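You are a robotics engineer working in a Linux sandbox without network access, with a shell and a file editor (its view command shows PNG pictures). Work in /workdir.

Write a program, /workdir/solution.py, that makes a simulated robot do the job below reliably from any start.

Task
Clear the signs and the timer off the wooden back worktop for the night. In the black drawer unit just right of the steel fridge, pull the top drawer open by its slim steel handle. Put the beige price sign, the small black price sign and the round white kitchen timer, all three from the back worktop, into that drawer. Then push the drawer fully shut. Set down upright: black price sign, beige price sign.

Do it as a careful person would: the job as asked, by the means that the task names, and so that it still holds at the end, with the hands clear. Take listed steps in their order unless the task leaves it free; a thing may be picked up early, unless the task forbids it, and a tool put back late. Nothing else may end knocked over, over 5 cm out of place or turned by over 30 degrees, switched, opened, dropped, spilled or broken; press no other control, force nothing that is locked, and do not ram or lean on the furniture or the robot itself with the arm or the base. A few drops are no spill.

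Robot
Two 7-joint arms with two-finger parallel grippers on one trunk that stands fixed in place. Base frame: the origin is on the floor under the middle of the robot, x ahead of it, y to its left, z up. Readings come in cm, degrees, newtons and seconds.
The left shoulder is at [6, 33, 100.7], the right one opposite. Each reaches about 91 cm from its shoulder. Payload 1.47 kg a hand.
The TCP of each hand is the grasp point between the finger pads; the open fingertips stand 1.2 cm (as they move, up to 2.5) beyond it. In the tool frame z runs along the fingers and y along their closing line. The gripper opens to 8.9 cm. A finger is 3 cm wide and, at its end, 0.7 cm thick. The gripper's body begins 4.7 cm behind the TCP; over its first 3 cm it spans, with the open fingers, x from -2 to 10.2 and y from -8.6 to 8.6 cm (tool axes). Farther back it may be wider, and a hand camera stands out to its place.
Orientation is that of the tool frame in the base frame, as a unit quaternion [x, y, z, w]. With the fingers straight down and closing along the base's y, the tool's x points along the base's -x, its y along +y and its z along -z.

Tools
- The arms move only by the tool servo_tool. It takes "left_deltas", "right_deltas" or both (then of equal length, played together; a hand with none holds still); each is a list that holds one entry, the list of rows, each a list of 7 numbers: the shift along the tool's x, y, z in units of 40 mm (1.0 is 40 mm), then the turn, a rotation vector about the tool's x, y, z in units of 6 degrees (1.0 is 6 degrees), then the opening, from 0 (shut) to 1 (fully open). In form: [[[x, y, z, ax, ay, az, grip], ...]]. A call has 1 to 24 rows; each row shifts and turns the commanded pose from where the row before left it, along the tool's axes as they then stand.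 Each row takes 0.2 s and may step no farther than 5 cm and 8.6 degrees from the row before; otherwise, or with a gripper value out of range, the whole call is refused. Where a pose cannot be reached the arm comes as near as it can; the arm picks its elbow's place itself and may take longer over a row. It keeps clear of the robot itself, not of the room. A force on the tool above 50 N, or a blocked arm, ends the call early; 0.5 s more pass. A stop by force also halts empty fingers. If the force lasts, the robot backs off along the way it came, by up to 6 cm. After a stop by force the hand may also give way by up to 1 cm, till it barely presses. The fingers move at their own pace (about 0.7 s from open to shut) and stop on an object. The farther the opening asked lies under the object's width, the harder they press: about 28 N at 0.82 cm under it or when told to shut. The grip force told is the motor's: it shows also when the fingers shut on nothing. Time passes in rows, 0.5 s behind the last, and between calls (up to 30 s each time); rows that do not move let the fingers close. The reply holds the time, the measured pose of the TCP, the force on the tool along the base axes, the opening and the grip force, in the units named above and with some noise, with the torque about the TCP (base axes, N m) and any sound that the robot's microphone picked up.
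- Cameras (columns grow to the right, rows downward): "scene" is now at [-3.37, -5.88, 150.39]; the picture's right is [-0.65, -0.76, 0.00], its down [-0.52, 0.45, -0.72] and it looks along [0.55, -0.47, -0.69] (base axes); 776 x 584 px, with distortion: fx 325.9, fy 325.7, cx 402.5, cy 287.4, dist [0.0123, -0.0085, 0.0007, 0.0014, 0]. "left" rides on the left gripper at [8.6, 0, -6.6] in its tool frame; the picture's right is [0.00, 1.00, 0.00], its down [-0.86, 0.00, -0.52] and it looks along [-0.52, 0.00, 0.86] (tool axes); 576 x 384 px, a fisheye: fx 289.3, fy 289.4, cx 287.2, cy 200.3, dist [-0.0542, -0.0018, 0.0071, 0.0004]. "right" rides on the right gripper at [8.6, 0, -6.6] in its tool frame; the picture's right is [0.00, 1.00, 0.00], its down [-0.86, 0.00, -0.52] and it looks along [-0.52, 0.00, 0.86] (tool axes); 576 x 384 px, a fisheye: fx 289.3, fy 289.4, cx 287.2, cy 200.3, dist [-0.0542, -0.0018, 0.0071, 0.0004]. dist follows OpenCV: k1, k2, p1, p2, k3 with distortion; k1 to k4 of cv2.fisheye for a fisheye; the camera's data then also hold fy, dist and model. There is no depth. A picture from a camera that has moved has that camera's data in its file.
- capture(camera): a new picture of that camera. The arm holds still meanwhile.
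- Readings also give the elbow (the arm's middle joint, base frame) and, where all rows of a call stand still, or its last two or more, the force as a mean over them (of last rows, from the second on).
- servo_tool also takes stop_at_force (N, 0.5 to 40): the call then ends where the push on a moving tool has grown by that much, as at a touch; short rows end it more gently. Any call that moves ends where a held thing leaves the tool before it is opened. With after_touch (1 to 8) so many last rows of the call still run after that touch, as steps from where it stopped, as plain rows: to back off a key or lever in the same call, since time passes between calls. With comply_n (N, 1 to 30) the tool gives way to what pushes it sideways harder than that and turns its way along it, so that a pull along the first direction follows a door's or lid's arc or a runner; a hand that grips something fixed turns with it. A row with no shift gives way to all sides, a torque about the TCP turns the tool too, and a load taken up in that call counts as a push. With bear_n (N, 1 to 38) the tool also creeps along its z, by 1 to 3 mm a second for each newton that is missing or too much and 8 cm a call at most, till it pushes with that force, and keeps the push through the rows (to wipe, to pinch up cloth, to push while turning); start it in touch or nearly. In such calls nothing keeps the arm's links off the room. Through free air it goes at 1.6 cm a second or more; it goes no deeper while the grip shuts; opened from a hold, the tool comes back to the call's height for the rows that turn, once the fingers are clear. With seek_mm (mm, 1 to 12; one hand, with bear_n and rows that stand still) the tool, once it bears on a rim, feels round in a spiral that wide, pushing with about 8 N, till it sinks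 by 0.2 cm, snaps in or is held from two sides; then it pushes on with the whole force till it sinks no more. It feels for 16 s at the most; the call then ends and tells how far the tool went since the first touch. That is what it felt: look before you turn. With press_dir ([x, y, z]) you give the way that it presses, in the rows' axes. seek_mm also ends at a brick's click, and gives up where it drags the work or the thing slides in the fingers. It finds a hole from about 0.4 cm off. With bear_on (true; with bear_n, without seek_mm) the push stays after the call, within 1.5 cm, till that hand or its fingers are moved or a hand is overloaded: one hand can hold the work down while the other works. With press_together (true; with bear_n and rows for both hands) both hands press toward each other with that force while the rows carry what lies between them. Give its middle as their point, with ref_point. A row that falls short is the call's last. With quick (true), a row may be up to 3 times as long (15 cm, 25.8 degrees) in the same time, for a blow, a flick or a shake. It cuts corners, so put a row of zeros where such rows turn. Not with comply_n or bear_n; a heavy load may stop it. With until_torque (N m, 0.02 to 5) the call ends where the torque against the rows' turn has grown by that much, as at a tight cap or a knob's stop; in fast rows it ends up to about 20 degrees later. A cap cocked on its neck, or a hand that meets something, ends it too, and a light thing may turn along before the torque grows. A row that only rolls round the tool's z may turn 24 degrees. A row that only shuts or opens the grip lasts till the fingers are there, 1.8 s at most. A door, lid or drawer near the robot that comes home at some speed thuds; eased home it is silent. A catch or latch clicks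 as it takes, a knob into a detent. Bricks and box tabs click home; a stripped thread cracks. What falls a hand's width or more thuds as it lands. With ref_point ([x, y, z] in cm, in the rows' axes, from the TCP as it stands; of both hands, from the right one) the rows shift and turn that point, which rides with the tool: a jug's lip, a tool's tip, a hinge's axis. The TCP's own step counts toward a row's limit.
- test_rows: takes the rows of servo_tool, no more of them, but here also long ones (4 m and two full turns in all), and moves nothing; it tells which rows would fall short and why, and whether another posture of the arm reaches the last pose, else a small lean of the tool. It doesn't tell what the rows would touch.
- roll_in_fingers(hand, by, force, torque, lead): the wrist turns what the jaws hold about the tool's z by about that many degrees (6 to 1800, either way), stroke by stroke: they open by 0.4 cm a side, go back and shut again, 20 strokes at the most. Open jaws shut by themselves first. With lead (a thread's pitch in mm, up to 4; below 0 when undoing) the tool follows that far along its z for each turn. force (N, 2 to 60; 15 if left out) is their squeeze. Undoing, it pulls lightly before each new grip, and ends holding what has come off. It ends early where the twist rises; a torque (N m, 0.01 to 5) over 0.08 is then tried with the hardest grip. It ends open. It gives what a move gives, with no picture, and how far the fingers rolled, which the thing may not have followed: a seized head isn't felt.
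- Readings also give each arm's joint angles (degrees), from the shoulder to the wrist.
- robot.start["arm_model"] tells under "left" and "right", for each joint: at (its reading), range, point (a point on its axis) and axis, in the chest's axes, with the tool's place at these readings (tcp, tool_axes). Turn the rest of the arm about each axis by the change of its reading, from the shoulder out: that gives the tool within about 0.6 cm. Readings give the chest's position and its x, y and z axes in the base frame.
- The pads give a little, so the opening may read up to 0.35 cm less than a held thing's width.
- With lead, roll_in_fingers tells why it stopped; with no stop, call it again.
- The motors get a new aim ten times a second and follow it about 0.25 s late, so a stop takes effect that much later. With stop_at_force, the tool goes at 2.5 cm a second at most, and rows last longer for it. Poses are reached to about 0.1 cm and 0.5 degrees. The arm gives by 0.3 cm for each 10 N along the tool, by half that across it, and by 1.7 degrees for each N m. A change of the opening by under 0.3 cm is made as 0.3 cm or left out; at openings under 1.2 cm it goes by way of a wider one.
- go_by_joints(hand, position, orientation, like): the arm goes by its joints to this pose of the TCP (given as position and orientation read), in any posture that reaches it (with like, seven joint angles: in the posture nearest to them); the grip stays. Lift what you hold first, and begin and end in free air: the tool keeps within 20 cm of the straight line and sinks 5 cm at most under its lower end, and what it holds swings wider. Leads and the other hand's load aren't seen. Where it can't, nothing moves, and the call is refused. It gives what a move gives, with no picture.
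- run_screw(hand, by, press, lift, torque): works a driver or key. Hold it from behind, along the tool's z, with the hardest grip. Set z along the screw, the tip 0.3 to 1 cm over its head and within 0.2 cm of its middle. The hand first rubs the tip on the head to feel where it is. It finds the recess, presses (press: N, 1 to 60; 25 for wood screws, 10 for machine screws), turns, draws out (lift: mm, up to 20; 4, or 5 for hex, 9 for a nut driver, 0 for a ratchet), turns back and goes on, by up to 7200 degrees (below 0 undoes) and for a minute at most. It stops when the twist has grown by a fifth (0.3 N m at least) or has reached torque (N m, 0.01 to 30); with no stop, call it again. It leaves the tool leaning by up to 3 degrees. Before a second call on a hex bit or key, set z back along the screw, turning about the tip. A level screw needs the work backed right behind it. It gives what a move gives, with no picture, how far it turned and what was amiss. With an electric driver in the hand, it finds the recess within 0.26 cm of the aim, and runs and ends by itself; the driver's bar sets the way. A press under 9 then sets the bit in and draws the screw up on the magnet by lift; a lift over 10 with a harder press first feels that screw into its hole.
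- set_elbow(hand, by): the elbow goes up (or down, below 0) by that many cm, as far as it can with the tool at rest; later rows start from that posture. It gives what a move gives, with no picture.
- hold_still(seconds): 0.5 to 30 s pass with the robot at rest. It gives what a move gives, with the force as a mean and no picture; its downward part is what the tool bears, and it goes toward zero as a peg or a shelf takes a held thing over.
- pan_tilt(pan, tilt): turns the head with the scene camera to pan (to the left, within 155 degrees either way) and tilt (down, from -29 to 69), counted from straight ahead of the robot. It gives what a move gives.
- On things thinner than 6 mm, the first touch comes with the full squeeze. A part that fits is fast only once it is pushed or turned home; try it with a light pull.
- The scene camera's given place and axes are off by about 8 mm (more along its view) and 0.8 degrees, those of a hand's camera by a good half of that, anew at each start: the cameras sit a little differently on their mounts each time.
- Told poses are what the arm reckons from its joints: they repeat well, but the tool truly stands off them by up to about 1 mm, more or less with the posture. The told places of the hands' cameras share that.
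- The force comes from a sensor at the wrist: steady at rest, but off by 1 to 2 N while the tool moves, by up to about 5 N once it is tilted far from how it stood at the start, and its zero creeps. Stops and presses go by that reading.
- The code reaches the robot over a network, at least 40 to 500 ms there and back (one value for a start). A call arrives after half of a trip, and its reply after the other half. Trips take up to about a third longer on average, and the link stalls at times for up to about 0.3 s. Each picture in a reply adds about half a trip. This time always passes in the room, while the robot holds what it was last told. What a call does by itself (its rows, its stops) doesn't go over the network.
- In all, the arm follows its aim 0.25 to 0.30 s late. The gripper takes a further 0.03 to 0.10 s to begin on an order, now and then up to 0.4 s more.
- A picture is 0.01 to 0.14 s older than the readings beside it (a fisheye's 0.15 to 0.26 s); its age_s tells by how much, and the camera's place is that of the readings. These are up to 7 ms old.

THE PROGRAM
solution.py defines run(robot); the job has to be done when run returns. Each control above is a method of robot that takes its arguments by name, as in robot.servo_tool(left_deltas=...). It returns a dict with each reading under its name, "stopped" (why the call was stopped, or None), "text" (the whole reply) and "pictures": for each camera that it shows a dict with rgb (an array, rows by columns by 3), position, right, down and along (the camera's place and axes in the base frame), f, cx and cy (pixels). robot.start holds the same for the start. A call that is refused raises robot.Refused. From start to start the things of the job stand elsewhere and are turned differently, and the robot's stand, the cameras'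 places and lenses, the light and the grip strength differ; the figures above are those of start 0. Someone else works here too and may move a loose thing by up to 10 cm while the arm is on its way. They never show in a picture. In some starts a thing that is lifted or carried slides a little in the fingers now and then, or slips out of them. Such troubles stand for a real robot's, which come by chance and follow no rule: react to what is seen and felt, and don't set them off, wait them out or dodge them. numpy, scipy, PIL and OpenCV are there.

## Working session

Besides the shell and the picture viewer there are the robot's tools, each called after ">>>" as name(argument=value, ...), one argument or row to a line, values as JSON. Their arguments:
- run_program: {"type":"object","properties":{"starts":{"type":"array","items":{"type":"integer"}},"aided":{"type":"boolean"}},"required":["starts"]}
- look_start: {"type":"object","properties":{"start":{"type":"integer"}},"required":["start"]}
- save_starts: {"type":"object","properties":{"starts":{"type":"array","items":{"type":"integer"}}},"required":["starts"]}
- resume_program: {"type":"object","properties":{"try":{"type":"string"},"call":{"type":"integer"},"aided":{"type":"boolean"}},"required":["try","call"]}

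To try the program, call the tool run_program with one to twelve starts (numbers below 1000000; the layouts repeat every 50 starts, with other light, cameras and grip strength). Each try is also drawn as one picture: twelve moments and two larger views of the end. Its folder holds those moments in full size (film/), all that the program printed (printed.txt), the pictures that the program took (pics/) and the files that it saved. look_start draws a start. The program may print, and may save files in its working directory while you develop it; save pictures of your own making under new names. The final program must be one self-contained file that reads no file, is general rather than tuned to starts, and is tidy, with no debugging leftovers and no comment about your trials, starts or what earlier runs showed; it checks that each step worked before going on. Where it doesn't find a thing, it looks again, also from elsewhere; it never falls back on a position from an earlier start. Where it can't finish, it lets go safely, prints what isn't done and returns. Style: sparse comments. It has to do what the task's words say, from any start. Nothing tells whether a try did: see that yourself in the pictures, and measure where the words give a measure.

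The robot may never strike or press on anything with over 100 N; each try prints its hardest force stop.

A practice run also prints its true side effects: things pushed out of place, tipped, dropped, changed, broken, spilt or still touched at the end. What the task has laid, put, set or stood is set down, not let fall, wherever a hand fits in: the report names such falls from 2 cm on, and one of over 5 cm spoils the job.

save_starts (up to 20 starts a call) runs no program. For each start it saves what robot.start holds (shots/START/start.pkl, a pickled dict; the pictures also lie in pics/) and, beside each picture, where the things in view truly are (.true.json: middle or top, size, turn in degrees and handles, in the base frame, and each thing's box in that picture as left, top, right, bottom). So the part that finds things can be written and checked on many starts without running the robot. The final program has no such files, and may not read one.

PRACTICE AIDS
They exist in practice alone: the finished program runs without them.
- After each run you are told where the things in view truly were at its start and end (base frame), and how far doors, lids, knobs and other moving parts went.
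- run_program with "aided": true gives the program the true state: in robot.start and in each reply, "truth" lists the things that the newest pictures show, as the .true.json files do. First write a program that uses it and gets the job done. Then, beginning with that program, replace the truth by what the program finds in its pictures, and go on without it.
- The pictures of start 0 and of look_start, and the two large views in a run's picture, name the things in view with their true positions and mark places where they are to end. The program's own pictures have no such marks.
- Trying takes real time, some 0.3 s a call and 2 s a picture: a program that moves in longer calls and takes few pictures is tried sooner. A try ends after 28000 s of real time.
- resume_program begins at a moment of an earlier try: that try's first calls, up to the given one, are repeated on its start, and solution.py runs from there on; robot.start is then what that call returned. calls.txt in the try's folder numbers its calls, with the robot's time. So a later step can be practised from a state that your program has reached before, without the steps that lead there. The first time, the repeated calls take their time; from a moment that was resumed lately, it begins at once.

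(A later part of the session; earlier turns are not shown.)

```bash
cd /workdir; cat src/b_plan.py
```

```text
Grasp = namedtuple('Grasp', 'hand way path opening closing spans seat hold cost')
Carry = namedtuple('Carry', 'way end cost')
Touch = namedtuple('Touch', 'hand way path cost')
# How far its crest has sunk, in foot depths, when a fallen sign tips onto its foot.
SINK = {ON_BACK: 0.3, ON_FACE: 0.72}
RIGHTING_FORCE = {ON_BACK: 9, ON_FACE: 4}


def placed(p):
    """Poses from rows of x, y, z, yaw, rock and roll."""
    p = np.asarray(p, float)
    return pose(p[..., :3]) @ turn('z', p[..., 3]) @ turn('x', p[..., 4]) @ turn('y', p[..., 5])


def placement(T):
    return np.concatenate([T[:3, 3], Rotation.from_matrix(T[:3, :3]).as_euler('ZXY', degrees=True)])


def sweep(keys, counts):
    legs = [np.linspace(a, b, n + 1, axis=1)[:, 1:] for a, b, n in zip(keys, keys[1:], counts)]
    return np.concatenate([keys[0][:, None]] + legs, 1)


def cheapest(cost, count):
    order = np.argsort(cost, kind='stable')[:count]
    return order[np.isfinite(cost[order])]


def postures(arm, ways, opening, solids, seeds=5):
    """Joint paths along the ways: the way that each follows, the paths, their costs."""
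    index = np.nonzero(arm.within_reach(ways).all(1))[0]
    if not len(index):
        return index, np.zeros((0, ways.shape[1], 7)), np.zeros(0)
    q = arm.seeds(ways[index, 0], 3 * seeds)[:, ::3].reshape(-1, 7)
    index = np.repeat(index, seeds)
    path, good = arm.follow(ways[index], q)
    return index[good], path[good], path_cost(arm, path[good], opening, solids)


def path_cost(arm, path, opening, solids):
    gap = arm.clearance(path.reshape(-1, 7), opening, solids, hand=False)
    return tightness(gap.reshape(path.shape[:2]).min(1)) + awkwardness(path).max(1)


def sign_pinches(name, T, twists, rocks, arm):
    """Pinches on the plate's faces: the sign's and the tool's poses and the opening, stage by stage.

    Where the arm cannot line up with the plate, the closing fingers twist the sign
    on the worktop or rock it over the edge of its foot, and the hand goes with it.
    """
    width, length, depth, lean = STANDS[name]
    along, down, slant, flip, twist, rock = grid(
        np.linspace(-1, 1, 5) * (width / 2 - 1), np.linspace(0.3, 0.38 * length, 4), np.arange(-75, 76, 12.5), (0, 180), twists, rocks)
    on_plate = shift(along, 0, length - down) @ turn('y', 180 + slant) @ turn('z', flip)
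    x, z = grid(np.linspace(-1.2, 1.2, 5), np.linspace(-1.0, 2.2, 5))
    pad = apply(on_plate, stack(x, 0, z))
    cover = ((np.abs(pad[..., 0]) < width / 2) & (pad[..., 2] < length)).mean(1)
    hold = turn('x', -lean) @ on_plate
    part, heel = np.linspace(0, 1, 7)[:, None], depth * (rock < 0)
    stages = T @ shift(along, 1) @ turn('z', part * twist) @ shift(-along, heel - 1)
    stages = np.swapaxes(stages @ turn('x', part * rock) @ shift(y=-heel), 0, 1)
    off_middle = np.abs(along) / width * 2
    cost = (slant / 78) ** 2 + 0.6 * off_middle ** 2 + 2 * np.maximum(0.75 - cover, 0) + 0.8 * (down.max() - down)
    cost += np.hypot(twist, rock) / 7 + (twist / 22) ** 2 * off_middle
    keep = (cover > 0.55) & arm.within_reach(stages[:, -1] @ hold)
    stages, hold, cost, along = stages[keep], hold[keep], cost[keep], along[keep]

    plates = stages @ turn('x', -lean)
    edge = (plates @ shift(along, 0, length)[:, None])[..., :3, 3]
    tools = pose(edge - edge[:, -1:]) @ (stages[:, -1] @ hold)[:, None]
    plates = inverse(tools) @ plates
    x, z = grid((-1.9, 0, 1.9), np.arange(-3.0, 2.6, 0.5))
    normal, origin = plates[..., None, :3, 1], plates[..., None, :3, 3]
    y = ((normal * (origin - stack(x, 0, z))).sum(-1)) / normal[..., 1]
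    hit = (stack(x, y, z) - origin) @ plates[..., :3, :3]
    between = (np.abs(hit[..., 0]) < width / 2 + 0.3) & (hit[..., 2] < length + 0.3)
    low, high = np.where(between, y, 9).min(-1), np.where(between, y, -9).max(-1)
    cost[(high < low).any(1)] = np.inf
    return stages, tools @ shift(y=(low + high) / 2), high - low + 0.6, cost


def timer_pinches(T, backs, heights):
    heading, slant, back, height = grid(np.arange(0, 360, 10), np.arange(-100, 101, 10), backs, heights)
    tools = T @ shift(z=height) @ turn('z', heading) @ turn('y', 180 + slant) @ shift(z=-back)
    cost = (slant / 78) ** 2 + 0.5 * back + 0.5 * np.abs(height - 2.8)
    tools = np.repeat(tools[:, None], 3, 1)
    return np.broadcast_to(T, tools.shape), tools, np.full(tools.shape[:2], 7.0), cost


def grasps(arm, hand, name, pinches, room, bases, others):
    """The pinches that the arm can make, each with its way in from free air."""
    stages, tools, spans, cost = pinches
    if not len(cost):
        return []
    T, walls, solids = stages[0, 0], room + others, room + bases + others
    normal = (T @ turn('x', -STANDS[name][3]))[:3, 1] if name in STANDS else np.zeros(3)
    up = unit(-BELOW - normal[2] * normal)
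    cost = cost + (angle_between(tools[:, 0, :3, 2], -up) / 78) ** 2
    rise, back = np.array([5.5, 5.5, 5.5, 3.7, 1.8, 0]), np.array([5, 2.5, 0, 0, 0, 0])
    ways = np.concatenate([pose(rise[:, None] * up) @ tools[:, :1] @ shift(z=-back), tools[:, -1:]], 1)
    index = np.nonzero(arm.within_reach(ways).all(1) & np.isfinite(cost))[0]
    hold = inverse(stages[:, -1]) @ tools[:, -1]
    shut = gripper_balls(GRIP_WIDTHS[name])
    palm = ball_clearance(shut[-len(PALM_BALLS):], hold[index], thing_solids(name, np.eye(4))) + 1.0
    gap = np.minimum(ball_clearance(shut, tools[index, -1], solids), palm)
    index, gap = index[gap > 0], gap[gap > 0]
    swept = ball_clearance(thing_balls(name), stages[index, ::2], walls)
    gap = np.minimum(gap, np.where(swept < swept[:, :1] - 0.1, swept, 3).min(1))
    found = []
    for opening in OPENINGS[name]:
        fits = (gap > 0) & (spans[index, 0] < opening) & (spans[index, 0] > opening - 5)
        some, balls = index[fits], gripper_balls(opening)
        around = np.minimum(ball_clearance(balls, ways[some, :-1], walls).min(1),
                            ball_clearance(balls, ways[some, -2], bases) * 3)
        inside = ball_clearance(balls[:-len(PALM_BALLS)], ways[some, :-1], thing_solids(name, T)).min(1)
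        total = cost[some] + tightness(np.minimum(gap[fits], around)) + tightness(inside + 0.1) + 0.05 * opening
        best = cheapest(total, 480)
        best = np.concatenate([best[:100], best[100::5]])
        which, path, strain = postures(arm, ways[some[best], ::-1], opening, solids)
        total = total[best[which]] + strain
        for k in cheapest(total, 300):
            i = some[best[which[k]]]
            found.append(Grasp(hand, ways[i, :-1], path[k, ::-1], opening, tools[i], spans[i],
                               stages[i, -1], hold[i], total[k]))
    return found


def distinct(name, candidates, count):
    def differ(a, b):
        if name == TIMER:
            return np.abs(a.hold[2, :3] - b.hold[2, :3]).max() > 0.1
        return np.abs(a.path[-1] - b.path[-1])[3:].max() > 14

    chosen = []
    for grasp in sorted(candidates, key=lambda g: g.cost):
        if all(grasp.hand != g.hand or differ(grasp, g) for g in chosen):
            chosen.append(grasp)
            if len(chosen) == count:
                break
    return chosen


def drawer_spots(name, out, avoid):
    x, y, yaw = grid(np.linspace(9.5 - out, -3, 10), np.arange(-15, 16, 2.5), np.arange(-180, 180, 15))
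    spots = stack(x, y, DRAWER_FLOOR, yaw, 0, 0)
    crowding = np.clip(1.5 - ball_clearance(thing_balls(name), placed(spots), avoid), 0, 2)
    return spots, 0.05 * (15 - np.abs(y)) + 2 * crowding


def worktop_spots(name, arms, tried):
    """Places near the front where a thing can be taken afresh from above."""
    x, y, yaw = grid((4.5 if name == TIMER else 6.5, 10, 14, 18), np.arange(-27, 34, 4), np.arange(-180, 180, 15))
    costs = []
    for arm in arms.values():
        dx, dy = x - arm.shoulder[0], y - arm.shoulder[1]
        across = np.abs(np.sin(np.arctan2(dy, dx) - np.radians(yaw))) * (name in STANDS)
        costs.append(np.maximum(np.hypot(dx, dy) - 60, 0) * (0.15 + 0.4 * across))
    again = sum(np.maximum(14 - np.hypot(x - T[0, 3], y - T[1, 3]), 0) for T in tried)
    return stack(x, y, WORKTOP, yaw, 0, 0), np.min(costs, 0) + 0.2 * np.maximum(-18 - y, 0) + again


def plan_carry(arm, q, name, seat, hold, spots, room, bases, others):
    """A way that keeps the thing low and over the worktop or the drawer, to one of the spots.

    Ways are rows of the tool's place and the thing's yaw, rock and roll.
    """
    width, release = GRIP_WIDTHS[name], RELEASES[name]
    walls, solids, wrist = room + others, room + bases + others, pose(R=hold[:3, :3])
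    thing, shut = thing_balls(name), gripper_balls(width)
    ends, cost = spots
    gap = ball_clearance(thing, placed(ends), walls)
    ends, cost = ends[gap > 0.8], (cost + 0.5 * (3 - gap) ** 2 + 10 * np.maximum(1.2 - gap, 0))[gap > 0.8]
    tool = placed(ends) @ hold
    ends[:, :3] = tool[:, :3, 3]
    floor = ball_clearance(shut, tool, bases)
    gap = ball_clearance(gripper_balls(release), shift(z=np.array([0, 4, 8])) @ tool[:, None], walls).min(1)
    cost = cost + tightness(np.where((floor > -0.2) & arm.within_reach(shift(z=9) @ tool), gap - 0.5, -1), 0.4)
    start = np.concatenate([(seat @ hold)[:3, 3], placement(seat)[3:]])
    swing = (ends[:, 3] - start[3] + 180) % 360 - 180
    ends, swing = np.tile(ends, (2, 1)), np.concatenate([swing, swing - 360 * np.sign(swing)])
    ends[:, 3] = start[3] + swing
    cost = np.tile(cost, 2) + np.abs(swing) / 150
    best = np.concatenate([cheapest(np.where(np.round(swing / 30) == k, cost, np.inf), 60)[::4] for k in range(-8, 9)])
    if not len(best):
        return None
    ends, cost = ends[best], cost[best]
    direct = placed(sweep([np.tile(start, (len(ends), 1)), ends], [9])) @ wrist
    path, good = arm.follow(direct, np.tile(q, (len(ends), 1)))
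    cost[good] += path_cost(arm, path[good, -1:], release, solids)
    best = cheapest(np.where(good, cost, np.inf), 30)[::3]
    if not len(best):
        return None

    pick, height, retreat, early, lane = grid(best, (0, 5.5, 9.5, 13, 17), (0, 8), (0, 0.6), (0, 1))
    ends, cost = ends[pick], cost[pick] + 0.25 * height + 0.03 * retreat
    first = np.tile(start, (len(pick), 1))
    lifted = first + (0, 0, 1.6, 0, 0, 0)
    raised, above = lifted.copy(), ends.copy()
    raised[:, :2] -= retreat[:, None] * (seat @ hold)[:2, 2]
    grazing = max((DRAWER_FLOOR if in_drawer(seat) else WORKTOP) + hold[2, 3], start[2])
    raised[:, 2] = above[:, 2] = np.maximum(ends[:, 2], grazing) + 2.2 + height
    via = raised + early[:, None] * (above - raised)
    via[:, 0] = np.minimum(raised[:, 0], np.maximum(ends[:, 0], 4))
    via[:, 1] = np.where(lane, ends[:, 1], np.clip(raised[:, 1], -15, 15))
    keys = [first, lifted, raised, via, above, ends]
    fine = placed(sweep(keys, (1, 8, 22, 18, 10))) @ wrist
    gap = np.minimum(ball_clearance(thing, fine @ inverse(hold), walls), ball_clearance(shut, fine, walls))
    slid = ball_clearance(thing, shift(z=-3.7) @ fine @ inverse(hold), others)
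    cramped_start = np.maximum(1.2 - gap[:, :1], 0) * np.clip(1.5 - np.arange(gap.shape[1]) / 16, 0, 1)
    gap, slid = (gap + cramped_start).min(1), (slid + cramped_start).min(1)
    under = ball_clearance(thing, fine[:, 1:-4] @ inverse(hold), bases).min(1)
    cost = cost + tightness(np.where(under > 0.3, gap - 0.6, -1), 0.5) + 8 * np.clip(1 - slid, 0, 1.5)
    for best in np.split(cheapest(cost, len(cost)), [20, 70]):
        if len(best):
            ways = placed(sweep([key[best] for key in keys], (1, 3, 8, 8, 4))) @ wrist
            path, good = arm.follow(ways, np.tile(q, (len(best), 1)))
            total = np.where(good, cost[best], np.inf)
            total[good] += path_cost(arm, path[good], width, solids)
            for k in cheapest(total, 1):
                return Carry(ways[k], ways[k, -1] @ inverse(hold), total[k])
    return None


def plan_stroke(arms, start, goal, rooms):
    """The hold on the handle that takes the drawer farthest from `start` toward `goal`."""
    pitch, swing, side, flip = grid((15, 25, 35, 45, 55, 62), np.arange(-45, 46, 15), (-4, 0, 4), (0, 180))
    hold = shift(0, side, HANDLE_HEIGHT) @ turn('y', 90 + pitch) @ turn('z', 90) @ turn('y', swing) @ turn('z', flip)
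    hold = hold @ shift(z=-0.3)
    cost = ((pitch - 48) / 22) ** 2 + (swing / 40) ** 2 + 0.05 * np.abs(side)
    balls, retreat = gripper_balls(HANDLE_OPENING), shift(z=-np.array([7.0, 3.5, 0]))
    front = ball_clearance(balls, hold[:, None] @ retreat, drawer_solids(0)[:4]).min(1)
    for end in np.linspace(goal, start, 7)[:-1]:
        outs = np.linspace(start, end, 8)
        ways = np.concatenate([shift(-start) @ hold[:, None] @ retreat[:-1], shift(-outs) @ hold[:, None],
                               shift(-end) @ hold[:, None] @ retreat[1::-1]], 1)
        found = []
        for hand, arm in arms.items():
            solids = rooms[hand] + supports(0)
            tight = cost + tightness(np.minimum(front, ball_clearance(balls, ways, solids).min(1)))
            index = cheapest(tight, 300)
            which, path, strain = postures(arm, ways[index], HANDLE_OPENING, solids, 6)
            for k, out in ((1, start), (5, outs[3]), (9, end)):
                strain += tightness(arm.clearance(path[:, k], HANDLE_OPENING, drawer_solids(out), hand=False))
            total = tight[index[which]] + strain
            found += [(total[k], hand, ways[index[which[k]]], path[k], end) for k in cheapest(total, 5)]
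        for _, *stroke in sorted(found, key=lambda f: f[0]):
            yield stroke


def plan_touch(arms, frame, points, leans, overhang, rooms, own=()):
    """The cheapest way to lead the shut fingertips through the points; they reach `overhang` behind them.

    The hand is to be clear of the `own` solids at the last point but one.
    """
    lean, slant, roll = grid(leans, np.arange(-60, 61, 15), (0, 90, 180, 270))
    half = np.where(roll % 180, 1.5, 0.7)
    tip = shift(y=np.minimum(overhang - half, half - 0.45)) @ turn('x', lean) @ turn('y', 180 + slant) @ turn('z', roll)
    ways = frame @ pose(points) @ (tip @ shift(z=-FINGERTIP))[:, None]
    balls, fine, found = gripper_balls(0), np.linspace(ways[:, :-1], ways[:, 1:], 5, axis=2), []
    cost = (slant / 35) ** 2 + ((lean - np.mean(leans)) / np.ptp(leans) * 2) ** 2 + 2 * np.maximum(overhang - 2 * half, 0)
    cost += tightness(ball_clearance(balls, ways[:, -2], own) + 1.0)
    for hand, arm in arms.items():
        total = cost + tightness(ball_clearance(balls, fine, rooms[hand]).min((1, 2)))
        best = cheapest(np.where(arm.within_reach(ways).all(1), total, np.inf), 40)
        which, path, strain = postures(arm, ways[best], 0, rooms[hand], 3)
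        total = total[best[which]] + strain
        found += [Touch(hand, ways[best[which[k]]], path[k], total[k]) for k in cheapest(total, 1)]
    return min(found, key=lambda touch: touch.cost, default=None)


def crest(name, attitude):
    """The highest edge of a fallen sign, in its level frame."""
    return apply(resting(name, attitude), [(0, STANDS[name][2] * (attitude == ON_FACE), 0)])[0]


def standing(name, attitude, frame):
    """Where a fallen sign comes to stand when it is tipped onto its foot."""
    return frame @ (shift(y=-STANDS[name][2] - 0.5) if attitude == ON_BACK else turn('z', 180))


def plan_righting(arms, name, attitude, frame, rooms):
    """Bearing on the crest of a fallen sign and drawing it away from the plate tips the sign onto its foot."""
    depth, upright = STANDS[name][2], standing(name, attitude, frame)
    if ball_clearance(thing_balls(name), upright[None], rooms['left'])[0] < 0.8:
        return None
    end = (0, -depth - 0.5, -SINK[attitude] * depth)
    points = crest(name, attitude) + np.array([(0, 0, 9), (0, 0, 2), (0, 0, 0), end, (0, end[1] - 1, 9)])
    if attitude == ON_BACK:
        return plan_touch(arms, frame, points, (-10, 0, 10, 20), 0.9, rooms)
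    return plan_touch(arms, frame, points, (-10, 0, 10), 0.6 * depth, rooms, thing_solids(name, upright @ shift(y=-1))[:1])


def near_moves(name, T, origin, places, solids, extra=0):
    """Level moves from the origin to the places, short ones with a free way first."""
    moves = (places - origin) * (1, 1, 0)
    length = np.linalg.norm(moves, axis=1)
    gap = ball_clearance(thing_balls(name), pose(np.linspace(moves / 4, moves, 7)) @ T, solids)
    cost = length + 3 * tightness(gap[-1] - 1.0) + 30 * np.maximum(-gap.min(0), 0) + extra
    return moves[cheapest(np.where(length > 1.5, cost, np.inf), 14)]


def stroke_points(point, way, hover):
    return point + np.array([0.5 * way + (0, 0, 11), (0, 0, hover), (0, 0, 0), way, way + (0, 0, 11)])


def plan_drag(arms, T, rooms, places):
    """A way to draw the timer by its top to a near place with room for the open hand."""
    centre = middle(TIMER, T)
    crowding = 3 - gaps(places[:, None] + (0, 0, 3), np.array([7.0]), rooms['left']).min(1)
    for move in near_moves(TIMER, T, centre, places, rooms['left'], 4 * crowding):
        frame = level((*centre[:2], np.degrees(np.arctan2(-move[0], move[1]))), centre[2])
        points = stroke_points((0, -1.2, TIMER_RADIUS), move @ frame[:3, :3], 2.5)
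        touch = plan_touch(arms, frame, points, np.arange(-45, 46, 15), 0.8, rooms)
        if touch:
            return touch
    return None


def plan_shoves(arms, name, attitude, frame, rooms, places):
    """Ways to bring a fallen sign to a near place with room to right it, each with the force to bear on it.

    The fingers push its foot from either side, or drag it by its plate or its crest.
    """
    width, length, _, lean = STANDS[name]
    body = resting(name, attitude)
    for move in near_moves(name, frame @ body, apply(frame, [(0, 2, 0)])[0], places, rooms['left']):
        righting = plan_righting(arms, name, attitude, pose(move) @ frame, rooms)
        if not righting or righting.cost > 6:
            continue
        foot = thing_solids(name, pose(move) @ frame @ body)[1:] * (attitude == ON_FACE)
        move = move @ frame[:3, :3]
        ahead = unit(move)[1]
        options = []
        for x in (0, -0.3 * width, 0.3 * width):
            if ahead > 0.6:
                options.append(((x, 0, 0.8), move + (0, 0.9, 0), 15, -0.9, (), 0))
            if ahead < -0.6 and attitude == ON_FACE:
                options.append(((x, 3.2, 1.0), move - (0, 1.4, 0), 15, 3, foot, 0))
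        for part in (0 if attitude == ON_BACK and ahead > 0 else 0.4, 0.7):
            options.append((apply(body @ turn('x', -lean), [(0, 0, part * length)])[0], move, 45, 0.8, foot, 5))
        for point, way, tilt, overhang, own, force in options:
            points = stroke_points(point, way, 2.5 if force else 5)
            shove = plan_touch(arms, frame, points, np.arange(-tilt, tilt + 1, 15), overhang, rooms, own)
            if shove:
                yield shove, force
                break


def rest_posture(arm, partner, room):
    """A folded posture that leaves the other arm and the head's view free."""
    swing, lean, bend, wrist = grid(np.arange(-90, 91, 15), (-35, -20), (95, 120, 145), (25, 55, 90))
    q = stack(swing, lean, 0, bend, 0, wrist, 0)
    x, y, z = grid((-25, 0, 25), (-25, 0, 25), (85, 105, 125))
    sources = [partner.shoulder, partner.shoulder + (0, 0, 25), apply(arm.mount, [(-3, 0, 150)])[0]]
    busy = np.concatenate([np.linspace(source, stack(x, y, z), 8).reshape(-1, 3) for source in sources])
    distance = cKDTree(busy).query(arm.balls(q, OPEN)[0][:, arm.elbow:])[0]
    gap = arm.clearance(q, OPEN, room)
    cost = np.maximum(32 - distance, 0).mean(1) + 0.5 * np.maximum(25 - distance.min(1), 0) + np.abs(swing) / 25
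    return q[np.argmin(cost + tightness(gap - 1.2))]


def plan_views(arms, target, distance, wish, rooms, now):
    """Hands and postures from which a hand camera looks at the target; `wish` prices the directions to look in."""
    heading, pitch = grid(np.arange(-90, 91, 15), np.arange(25, 80, 10))
    lines = pose(target) @ turn('z', heading) @ turn('y', 90 + pitch)
    k, farther, roll = grid(np.arange(len(lines)), (0, 5, 11), (-40, 0, 40, 180))
    tools = lines[k] @ shift(z=-distance - farther) @ turn('z', roll - 90) @ turn('x', -6) @ inverse(HAND_CAMERA)
    cost, found = wish(lines[:, :3, 2])[k] + (farther / 8) ** 2 + np.abs(roll) / 80, []
    for hand, arm in arms.items():
        gap = ball_clearance(gripper_balls(OPEN), tools, rooms[hand])
        total = np.where(arm.within_reach(tools), cost + tightness(gap - 1.5), np.inf)
        best = cheapest(total, 300)
        best = np.concatenate([best[:50], best[50::5]])
        which, path, strain = postures(arm, tools[best, None], OPEN, rooms[hand], 3)
        total = total[best[which]] + 2 * strain + joint_distance(path[:, 0], now[hand]) / 60
        found += [(total[k], hand, path[k, 0]) for k in cheapest(total, 2)]
    return [view[1:] for view in sorted(found, key=lambda f: f[0])]
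```

```bash
cd /workdir; cat src/d_body.py src/e_watch.py; cat dev/state.py; cat src/y_debug.py
```

```text
class Body:
    """The robot, seen from the counter's frame."""

    def __init__(self, robot):
        self.robot, self.reading = robot, robot.start
        self.arms = {hand: Arm(robot.start, hand) for hand in HANDS}
        self.opening = dict.fromkeys(HANDS, OPEN)
        self.rng = np.random.default_rng(1)
        self.set_mount(np.eye(4))

    def set_mount(self, mount):
        self.mount = mount
        for arm in self.arms.values():
            arm.mount = mount

    def tool(self, hand):
        R = Rotation.from_quat(self.reading[hand + '_orientation']).as_matrix()
        return self.mount @ pose(self.reading[hand + '_position'], R)

    def joints(self, hand):
        return np.array(self.reading[hand + '_joint angles'], float)

    def width(self, hand):
        return self.reading[hand + '_grip_width']

    def force(self, hand):
        return self.mount[:3, :3] @ self.reading[hand + '_wrist_force']

    def servo(self, hand, rows, **options):
        """Rows of shift, turn and opening; False if something stopped the arm."""
        self.opening[hand] = rows[-1][6]
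        rows = np.array(rows) / (4, 4, 4, 6, 6, 6, OPEN)
        self.reading = self.robot.servo_tool(**{hand + '_deltas': [rows.tolist()]}, **options)
        return not self.reading['stopped']

    def move(self, hand, way, step=2.5, openings=None, **options):
        """Along straight lines through the poses; False if something stopped the arm."""
        rows, now, opening = [], self.tool(hand), self.opening[hand]
        way = np.reshape(way, (-1, 4, 4))
        for target, wanted in zip(way, [opening] * len(way) if openings is None else openings):
            distance, angle = apart(now, target)
            count = max(1, int(np.ceil(max(distance / step, angle / 6.5) - 0.01)))
            spin = rotation_vector(inverse(now) @ target) / count
            R, each = now[:3, :3], (target - now)[:3, 3] / count
            for between in np.linspace(opening, wanted, count + 1)[1:]:
                rows.append([*(each @ R), *spin, between])
                R = R @ Rotation.from_rotvec(spin, degrees=True).as_matrix()
            now, opening = target, wanted
        parts = np.array_split(np.array(rows), int(np.ceil(len(rows) / 24)))
        return all(self.servo(hand, part, **options) for part in parts)

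    def arrived(self, hand, T):
        distance, angle = apart(self.tool(hand), T)
        return distance < 1.0 and angle < 5

    def grip(self, hand, opening):
        self.servo(hand, [[0] * 6 + [opening]])
        return self.width(hand)

    def bearing(self, hand, direction, force, zero):
        """Options that keep the tool pushing that way with this force over the sensor's zero."""
        return {'bear_n': force + max(-float(zero @ direction), 0),
                'press_dir': (np.array(direction) @ self.tool(hand)[:3, :3]).tolist()}

    def press(self, hand, direction, force, seconds, zero=np.zeros(3)):
        """Creep that way till the tool bears with this force; gives the push."""
        rows = [[0] * 6 + [self.opening[hand]]] * round(seconds * 5)
        self.servo(hand, rows, **self.bearing(hand, direction, force, zero))
        return (zero - self.force(hand)) @ direction

    def travel(self, hand, goal, solids):
        """By the joints through free air; False if no way is found."""
        for _ in range(3):
            chain = self.joint_route(hand, goal, solids)
            if not chain:
                return False
            if all(self.swing(hand, a, b) for a, b in zip(chain, chain[1:])):
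                return True
        return False

    def joint_route(self, hand, goal, solids):
        arm, opening = self.arms[hand], self.opening[hand]
        ends = np.array([self.joints(hand), goal])
        at_ends = arm.gaps(ends, opening, solids)

        def free(q):
            needed = (at_ends - 0.3 + 0.05 * margin * joint_distance(q[:, None], ends)[..., None]).min(1)
            return np.all(arm.gaps(q, opening, solids) > np.minimum(needed, margin), 1)

        for margin in (2.4, 1.0, 0.2):
            chain = at_ends[1].min() > -0.3 and route(*ends, free, self.rng)
            if chain:
                return chain
        return None

    def swing(self, hand, a, b):
        """One straight move of the joints, in parts that the robot takes as asked; False if the arm does not get there."""
        arm, q = self.arms[hand], np.linspace(a, b, 15)
        tools = inverse(self.mount) @ arm.tool(q)
        places, heights = tools[:, :3, 3], apply(arm.links(q)[:, 1:], arm.points[:, None])[..., 0, 2]
        bulge = np.linalg.norm(places - np.linspace(places[0], places[-1], 15), axis=1).max()
        low = places[[0, -1], 2].min()
        sag = (heights[0] - heights).max() + low - places[0, 2]
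        if bulge < 13 and places[:, 2].min() > low - 3 and sag < 5 and np.abs(a - b).max() < 150:
            try:
                self.reading = self.robot.go_by_joints(
                    hand=hand, position=places[-1].tolist(), like=b.tolist(),
                    orientation=Rotation.from_matrix(tools[-1, :3, :3]).as_quat().tolist())
                wanted, got = arm.balls(np.array([b, self.joints(hand)]), 0)[0][:, arm.elbow:]
                return not self.reading['stopped'] and np.abs(wanted - got).max() < 4
            except self.robot.Refused:
                if joint_distance(a, b) < 25:
                    return self.move(hand, self.mount @ tools[2::3])
        return self.swing(hand, a, (a + b) / 2) and self.swing(hand, (a + b) / 2, b)


class Room:
    """What stands where, and the arms' ways through it."""

    def __init__(self, robot):
        self.body = Body(robot)
        self.arms = self.body.arms
        self.things = {}
        self.unsure = True
        self.out = self.widest = 0.0
        self.rests = {}
        self.parked = set()

    def fixtures(self):
        return [Solid(r) for r in FURNITURE] + [Solid(r, self.body.mount) for r in [PLATE] + MAST]

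    def room(self, hand):
        other = OTHER[hand]
        q = self.body.joints(other) if other in self.parked else self.rests[other]
        return self.fixtures() + self.arms[other].solids(q, OPEN)

    def others(self, name=None):
        return [s for key, T in self.things.items() if key != name for s in thing_solids(key, T)]

    def counter(self):
        """While a thing is not accounted for, the whole worktop counts as taken."""
        return supports(self.out) + drawer_solids(self.out) + self.others() + [Solid(CLUTTER)] * self.unsure

    def screens(self):
        """The furniture that may hide a thing from view."""
        return [Solid(r) for r in ON_WORKTOP + [WORKTOP_SLAB]] + drawer_solids(self.out)[:4]

    def set_out(self, out):
        for name, T in self.things.items():
            if in_drawer(T):
                self.things[name] = shift(self.out - out) @ T
        self.out = out

    def plan_rests(self):
        """How far the drawer may come out short of the robot's plate, and where the arms rest."""
        x, y = grid(np.linspace(*PLATE[:2], 100), np.linspace(*PLATE[2:4], 400))
        plate = apply(self.body.mount, stack(x, y, 0))
        self.widest = min(38.0, 3.6 - plate[np.abs(plate[:, 1]) < 24.1, 0].max(initial=-99))
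        solids = self.fixtures() + supports(self.widest) + drawer_solids(self.widest) + [Solid(CLUTTER)]
        self.rests = {hand: rest_posture(self.arms[hand], self.arms[OTHER[hand]], solids) for hand in HANDS}

    def travel(self, hand, q):
        other = OTHER[hand]
        arm = self.arms[other].solids(self.body.joints(other), self.body.opening[other])
        return self.body.travel(hand, q, self.fixtures() + arm + self.counter())

    def park(self, hand):
        if hand not in self.parked and self.travel(hand, self.rests[hand]):
            self.parked.add(hand)
        return hand in self.parked

    def go(self, hand, q, opening):
        """Put the other arm to rest and this one into the posture; False if no way leads there."""
        if not (self.park(OTHER[hand]) or self.park(hand) and self.park(OTHER[hand])):
            raise Failure('the idle arm finds no way to its rest')
        self.parked.discard(hand)
        if opening < self.body.opening[hand] - 0.1:
            self.body.grip(hand, opening)
        if not self.travel(hand, q):
            return False
        if opening > self.body.opening[hand] + 0.1:
            self.body.grip(hand, opening)
        return True


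class Watcher(Room):
    """Keeps the room up to date from the cameras."""

    def __init__(self, robot):
        super().__init__(robot)
        self.offsets = {hand: [] for hand in HANDS}

    def picture(self, camera, data=None):
        body = self.body
        picture = Picture(data or body.robot.capture(camera=camera)['pictures'][camera], body.mount)
        if camera in HANDS:
            offsets = self.offsets[camera]
            if len(offsets) < 5 and body.width(camera) > OPEN - 0.15:
                offsets.append(camera_offset(picture, body.tool(camera)))
            picture.camera = picture.camera @ pose(np.median(offsets or [np.zeros(3)], 0))
        for hand, arm in self.arms.items():
            centres, radii = arm.balls(body.joints(hand), OPEN)
            gripper, count = gripper_balls(body.width(hand)), len(arm.link)
            centres = np.vstack([centres[0, :count], apply(body.tool(hand), gripper[:, :3])])
            picture.hide_behind_balls(centres, np.append(radii[:count] - 1, gripper[:, 3] - 0.2))
        return picture

    def look(self, target, distance, wish):
        """A list of one picture of the target, or of none if no camera gets there."""
        rooms = {hand: self.room(hand) + self.counter() for hand in HANDS}
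        now = {hand: self.body.joints(hand) for hand in HANDS}
        for hand, q in plan_views(self.arms, target, distance, wish, rooms, now):
            if self.go(hand, q, OPEN):
                return [self.picture(hand)]
        return []

    def look_along(self, target, heading, pitch, distance):
        wanted = (turn('z', heading) @ turn('y', pitch))[:3, 0]
        return self.look(target, distance, lambda directions: (angle_between(directions, wanted) / 15) ** 2)

    def look_round(self, swing):
        inside = [((-self.out / 2, y, 80), -4 * y, 65, 34) for y in (-10, 10)] + [((4, 0, 78), -swing / 2, 35, 32)]
        views = SURVEY + inside if self.out > 15 else SURVEY
        return [picture for target, heading, pitch, distance in views
                for picture in self.look_along(target, heading + swing, pitch, distance)]

    def look_closely(self, name, former):
        """From where the thing is in plain view, and from another side than before."""
        T, solids = self.things[name], self.screens() + self.others(name)
        target, points = middle(name, T), apply(T, thing_balls(name)[::3, :3])

        def wish(directions):
            sight = points - np.arange(2, 22, 1.2)[:, None, None, None] * directions[:, None]
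            hidden = gaps(sight.reshape(-1, 1, 3), np.array([0.3]), solids).min(1).reshape(sight.shape[:3]).min(0) < 0
            cost = 12 * hidden.mean(1) + (angle_between(directions, BELOW) / 25 - 1.6) ** 2
            for picture in former:
                cost += np.maximum(45 - angle_between(directions, -unit(picture.seen_from(pose(target)[None])[0])), 0) / 4
            if name in STANDS:
                cost += 12 * np.maximum(0.55 - np.abs(directions @ (T @ OUTLINES[name].plate)[:3, 1]), 0)
            return cost

        return self.look(target, 24, wish)

    def masked(self, picture, name):
        """The picture without what the furniture and the other things hide."""
        return picture.without(self.screens()).without(self.others(name), 0.3, -99)

    def sight(self, name, pictures, attitudes, centre=np.zeros(3), radius=np.inf):
        """For each attitude the evidence and the pose that fit best, the best of them first."""
        places = np.vstack([stack(*grid(np.arange(2.4, 50, SPACING), np.arange(-37, 41, SPACING)), WORKTOP),
                            stack(*grid(np.arange(8.4 - self.out, 14, SPACING), np.arange(-19, 20, SPACING)), DRAWER_FLOOR)])
        room = gaps(places[:, None] + (0, 0, 3), np.zeros(1), self.screens() + self.others(name)).min(1)
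        places = places[(room > 1.4) & (np.linalg.norm((places - centre)[:, :2], axis=1) < radius)]
        bare = places[Solid(TOWEL).distance(places) > 0.1]
        if not len(bare):
            return [(0, self.things[name])]
        pictures = [self.masked(picture, name) for picture in pictures]
        return sorted((locate(name, pictures, places if a == UPRIGHT else bare, a) for a in attitudes), key=lambda s: -s[0])

    def find_counter(self):
        pictures = [self.picture(camera, data) for camera, data in self.body.robot.start['pictures'].items()]
        rows = stack(*grid(np.arange(-85, -25, 5), np.arange(-60, 71, 5), np.arange(-90, 91, 3)))
        for pan, needed in ((None, 0.69), (0, 0.69), (-50, 0.69), (50, 0.6)):
            if pan is not None:
                self.body.robot.pan_tilt(pan=pan, tilt=35)
                pictures.append(self.picture('scene'))
            mount, share = fit_counter(pictures, rows, (5, 5, 3), 3.0, 1.0)
            if share > needed:
                return self.body.set_mount(mount)
        raise Failure('the counter is not in sight')

    def survey(self):
        """Find the counter, then settle its place and find what stands on it from closer by."""
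        self.find_counter()
        self.plan_rests()
        pictures = self.look_round(0)
        rows = stack(*grid(*[np.linspace(-3, 3, 5)] * 2, np.linspace(-2, 2, 5)))
        correction, share = fit_counter([p.without([Solid(WORKTOP_SLAB)]) for p in pictures], rows, (1.5, 1.5, 1), 1.5, 0.25)
        if share < 0.55:
            raise Failure('the counter is not where it seemed to be')
        self.body.set_mount(correction @ self.body.mount)
        self.plan_rests()
        for picture in pictures:
            picture.mount = self.body.mount
        self.measure_drawer(pictures)
        evidence = {}
        for name in (MUG, JUG, TIMER, BEIGE, BLACK):
            evidence[name], self.things[name] = self.sight(name, pictures, [UPRIGHT])[0]
        for name in evidence:
            if evidence[name] < 1.2 * CONVINCING[name]:
                self.find(name)
        self.unsure = False

    def measure_drawer(self, pictures=()):
        outs = np.arange(-1, 44, 0.1)
        likely = np.clip(1.25 - np.abs(outs - self.out) / 12, 0.6, 1)
        for heading, pitch in ((0, 55), (-35, 45), (35, 45)):
            pictures = list(pictures) or self.look_along((-self.out, 0, HANDLE_HEIGHT), heading, pitch, 30)
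            masked = [picture.without([Solid(WORKTOP_SLAB)], 1.0, 0) for picture in pictures]
            evidence = likely * DRAWER.evidence(masked, shift(-outs), 0.15)
            if evidence.max() > 140:
                return self.set_out(max(outs[evidence.argmax()], 0))
            pictures = ()
        raise Failure("the drawer's handle is not in sight")

    def confirm(self, name):
        """Look at the thing's place till pictures from several sides agree on it; gives them, or none."""
        guess, pictures = self.things[name], []
        for count in range(1, 5):
            pictures += self.look_closely(name, pictures)
            (evidence, T), *rivals = self.sight(name, pictures, ATTITUDES[name], middle(name, guess), 15)
            if attitude_of(name, T)[0] == ON_FACE and T[:3, 0] @ guess[:3, 0] < 0:
                T = turned_round(name, T)
            if evidence > 0.3 * CONVINCING[name] * count:
                self.things[name] = T
            clear = count == 4 or all(evidence > 1.4 * rival for rival, _ in rivals)
            if count > 1 and clear and evidence > CONVINCING[name] * (0.6 + 0.2 * count):
                return pictures
        return []

    def find(self, name):
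        """Confirm the thing's place; failing that, look all over for it."""
        unsure, pictures = self.unsure, self.confirm(name)
        for swing in (-25, 25):
            if not pictures:
                self.unsure = True
                _, self.things[name] = self.sight(name, self.look_round(swing), ATTITUDES[name])[0]
                pictures = self.confirm(name)
        self.unsure = unsure
        return pictures

    def strays(self, picture, name):
        """The other things that the picture does not show where they were."""
        return {other for other, T in self.things.items()
                if other != name and OUTLINES[other].lacking(self.masked(picture, other), T, 170, 0.25)}

    def look_at(self, name):
        pictures = self.find(name)
        if not pictures:
            raise Failure(f'the {name} is not to be found')
        for other in sorted(set.union(*(self.strays(picture, name) for picture in pictures))):
            self.find(other)

    def undisturbed(self, name, hand):
        """Whether the hand that is about to take the thing sees everything still in its place."""
        picture = self.picture(hand)
        outline, pixels, share = (OUTLINES[name].top, 25, 0.78) if name in STANDS else (OUTLINES[name], 100, 0.33)
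        return not (outline.lacking(self.masked(picture, name), self.things[name], pixels, share) or self.strays(picture, name))
from data import *
def job(name,i):
    L=run(name); e=L[i]; lay=int(glob.glob(f'/workdir/runs/{name}*')[0].split('start')[1])%50
    j=g['Job'](Fake(M,lay)); j.body.set_mount(e['mount']); j.plan_rests(); j.things=dict(e['things']); j.out=e['out']; j.unsure=False
    return j,L
def everything(ns):
    ns.update({k:v for k,v in g.items() if k not in ('run','__name__','__file__','__builtins__')})


import pickle, time, traceback
np.set_printoptions(precision=1, suppress=True, linewidth=220)
LOG, TEXT, TRUTH, LOUD, KEEP = [], [], [], False, True
def log(*a):
    TEXT.append(' '.join('%.2f' % x if isinstance(x, (float, np.floating)) else str(x) for x in a) + '\n')
    if LOUD: print(TEXT[-1], end='')
def after(cls, name):
    def deco(f):
        old = getattr(cls, name)
        def new(self, *a, **k):
            t = time.process_time()
            try: r = old(self, *a, **k)
            except Exception as e:
                if not getattr(e, 'told', 0): log('RAISED', name, repr(e), '' if isinstance(e, Failure) else traceback.format_exc()); e.told = 1
                raise
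            self.cpu = time.process_time() - t
            f(self, r, *a, **k); return r
        setattr(cls, name, new)
    return deco
def where(name, T):
    att, F = attitude_of(name, T); return '%s %s' % (placement(F)[:4], '' if att == UPRIGHT else att)
@after(Body, 'servo')
def _(s, r, hand, rows, **o):
    if not r: log('STOP', hand, s.reading['time_s'], s.tool(hand)[:3, 3], list(o), s.reading['stopped'][:110])
@after(Body, 'swing')
def _(s, r, hand, a, b):
    if not r: log('SWING', hand, s.reading['time_s'], a.round(), b.round(), s.joints(hand).round(), s.reading['stopped'])
@after(Body, 'travel')
def _(s, r, hand, goal, solids):
    if not r: log('NO WAY', hand, s.joints(hand).round(), goal.round())
@after(Body, 'arrived')
def _(s, r, hand, T):
    if not r: log('SHORT', hand, *apart(s.tool(hand), T))
@after(Body, 'set_mount')
def _(s, r, mount): log('mount', placement(mount)[[0, 1, 3]])
@after(Body, 'press')
def _(s, r, hand, d, force, *a): log('  press', float(r), s.tool(hand)[:3, 3], s.width(hand))
_init = Picture.__init__
def init(self, data, mount): _init(self, data, mount); self.data = data
Picture.__init__ = init
@after(Watcher, 'picture')
def _(s, r, camera, data=None):
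    if KEEP:
        d = dict(r.data); d['png'] = cv2.imencode('.jpg', d.pop('rgb'), [cv2.IMWRITE_JPEG_QUALITY, 97])[1]; r.number = len(LOG)
        LOG.append(dict(cam=camera, pic=d, camera=r.camera, mount=s.body.mount, things=dict(s.things), out=s.out, depth=r.depth.astype(np.float16), t=s.body.reading['time_s'], truth=TRUTH[:]))
@after(Watcher, 'look')
def _(s, r, target, distance, wish):
    if not r: log('NO VIEW', np.array(target))
@after(Watcher, 'sight')
def _(s, r, name, pictures, *a):
    log(' sight', name, [getattr(p, 'number', 0) for p in pictures], where(name, r[0][1]), [round(v) for v, _ in r])
@after(Watcher, 'confirm')
def _(s, r, name):
    if not r: log('UNCONFIRMED', name)
    for t in TRUTH:
        if t['name'] == {BEIGE: 'beige price sign', BLACK: 'price sign', TIMER: 'kitchen timer'}.get(name) and 'centre' in t:
            c = apply(s.body.mount, [t['centre']])[0]; T = s.things[name]
            m = apply(T, [(0, 0, 1.7) if name == TIMER else (0, {BEIGE: 1.85, BLACK: 1.15}[name], {BEIGE: 4.0, BLACK: 2.85}[name])])[0]
            if np.linalg.norm(c - m) > 0.9: log('WRONG', name, 'true', c, t.get('yaw'), 'mine', m, where(name, T))
@after(Watcher, 'measure_drawer')
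def _(s, r, *a): log('drawer', float(s.out), 'pic', len(LOG) - 1, 't', s.body.reading['time_s'])
@after(Job, 'stroke')
def _(s, r, hand, *a): log('stroke', hand, float(s.out), s.body.width(hand))
@after(Watcher, 'strays')
def _(s, r, p, name):
    if r: log('STRAYS', r, getattr(p, 'number', 0))
@after(Watcher, 'undisturbed')
def _(s, r, name, hand):
    if not r: log('ALARM', name, len(LOG) - 1)
@after(Job, 'plan')
def _(s, r, name, detour, *a):
    if r is None: return log('NO PLAN', name, detour)
    g, c = r
    log('plan', name, g.hand, g.cost, g.opening, 'pitch', np.degrees(np.arcsin(-g.way[-1][2, 2])).round(), (placement(g.seat) - placement(s.things[name]) + 180)[3:5] % 360 - 180, c.cost, placement(c.end)[:4], 'slid %.1f' % ball_clearance(thing_balls(name), shift(z=-3.7) @ c.way @ inverse(g.hold), s.others(name)).min(), 'cpu %.0f' % s.cpu)
@after(Job, 'pick')
def _(s, r, name, g): log('picked' if r else 'NOT PICKED', name, s.body.width(g.hand), 't', s.body.reading['time_s'])
@after(Job, 'carry')
def _(s, r, name, g, way): log('carried' if s.body.opening[g.hand] else 'LOST', name, where(name, s.things[name]))
@after(Job, 'widen')
def _(s, r, name):
    if r: log('WIDEN', name)
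@after(Job, 'make_room')
def _(s, r, name): log('ROOM', name, r)
@after(Job, 'tip')
def _(s, r, name, t): log('TIP', name, r, t.hand, t.cost, where(name, s.things[name]))
@after(Job, 'shove')
def _(s, r, name, t, force): log('SHOVE', force, (t.way[3] - t.way[2])[:2, 3], name, t.hand, t.cost, where(name, s.things[name]))
_run = run
class Proxy:
    def __init__(s, robot): s.r = robot
    def __getattr__(s, k): return getattr(s.r, k)
    def capture(s, **k):
        r = s.r.capture(**k); TRUTH[:] = r.get('truth') or []; return r
def run(robot):
    try: _run(Proxy(robot))
    finally:
        log('cpu', time.process_time())
        if KEEP: open('notes.txt', 'w').write(''.join(TEXT)); pickle.dump(LOG, open('log.pkl', 'wb'))
```

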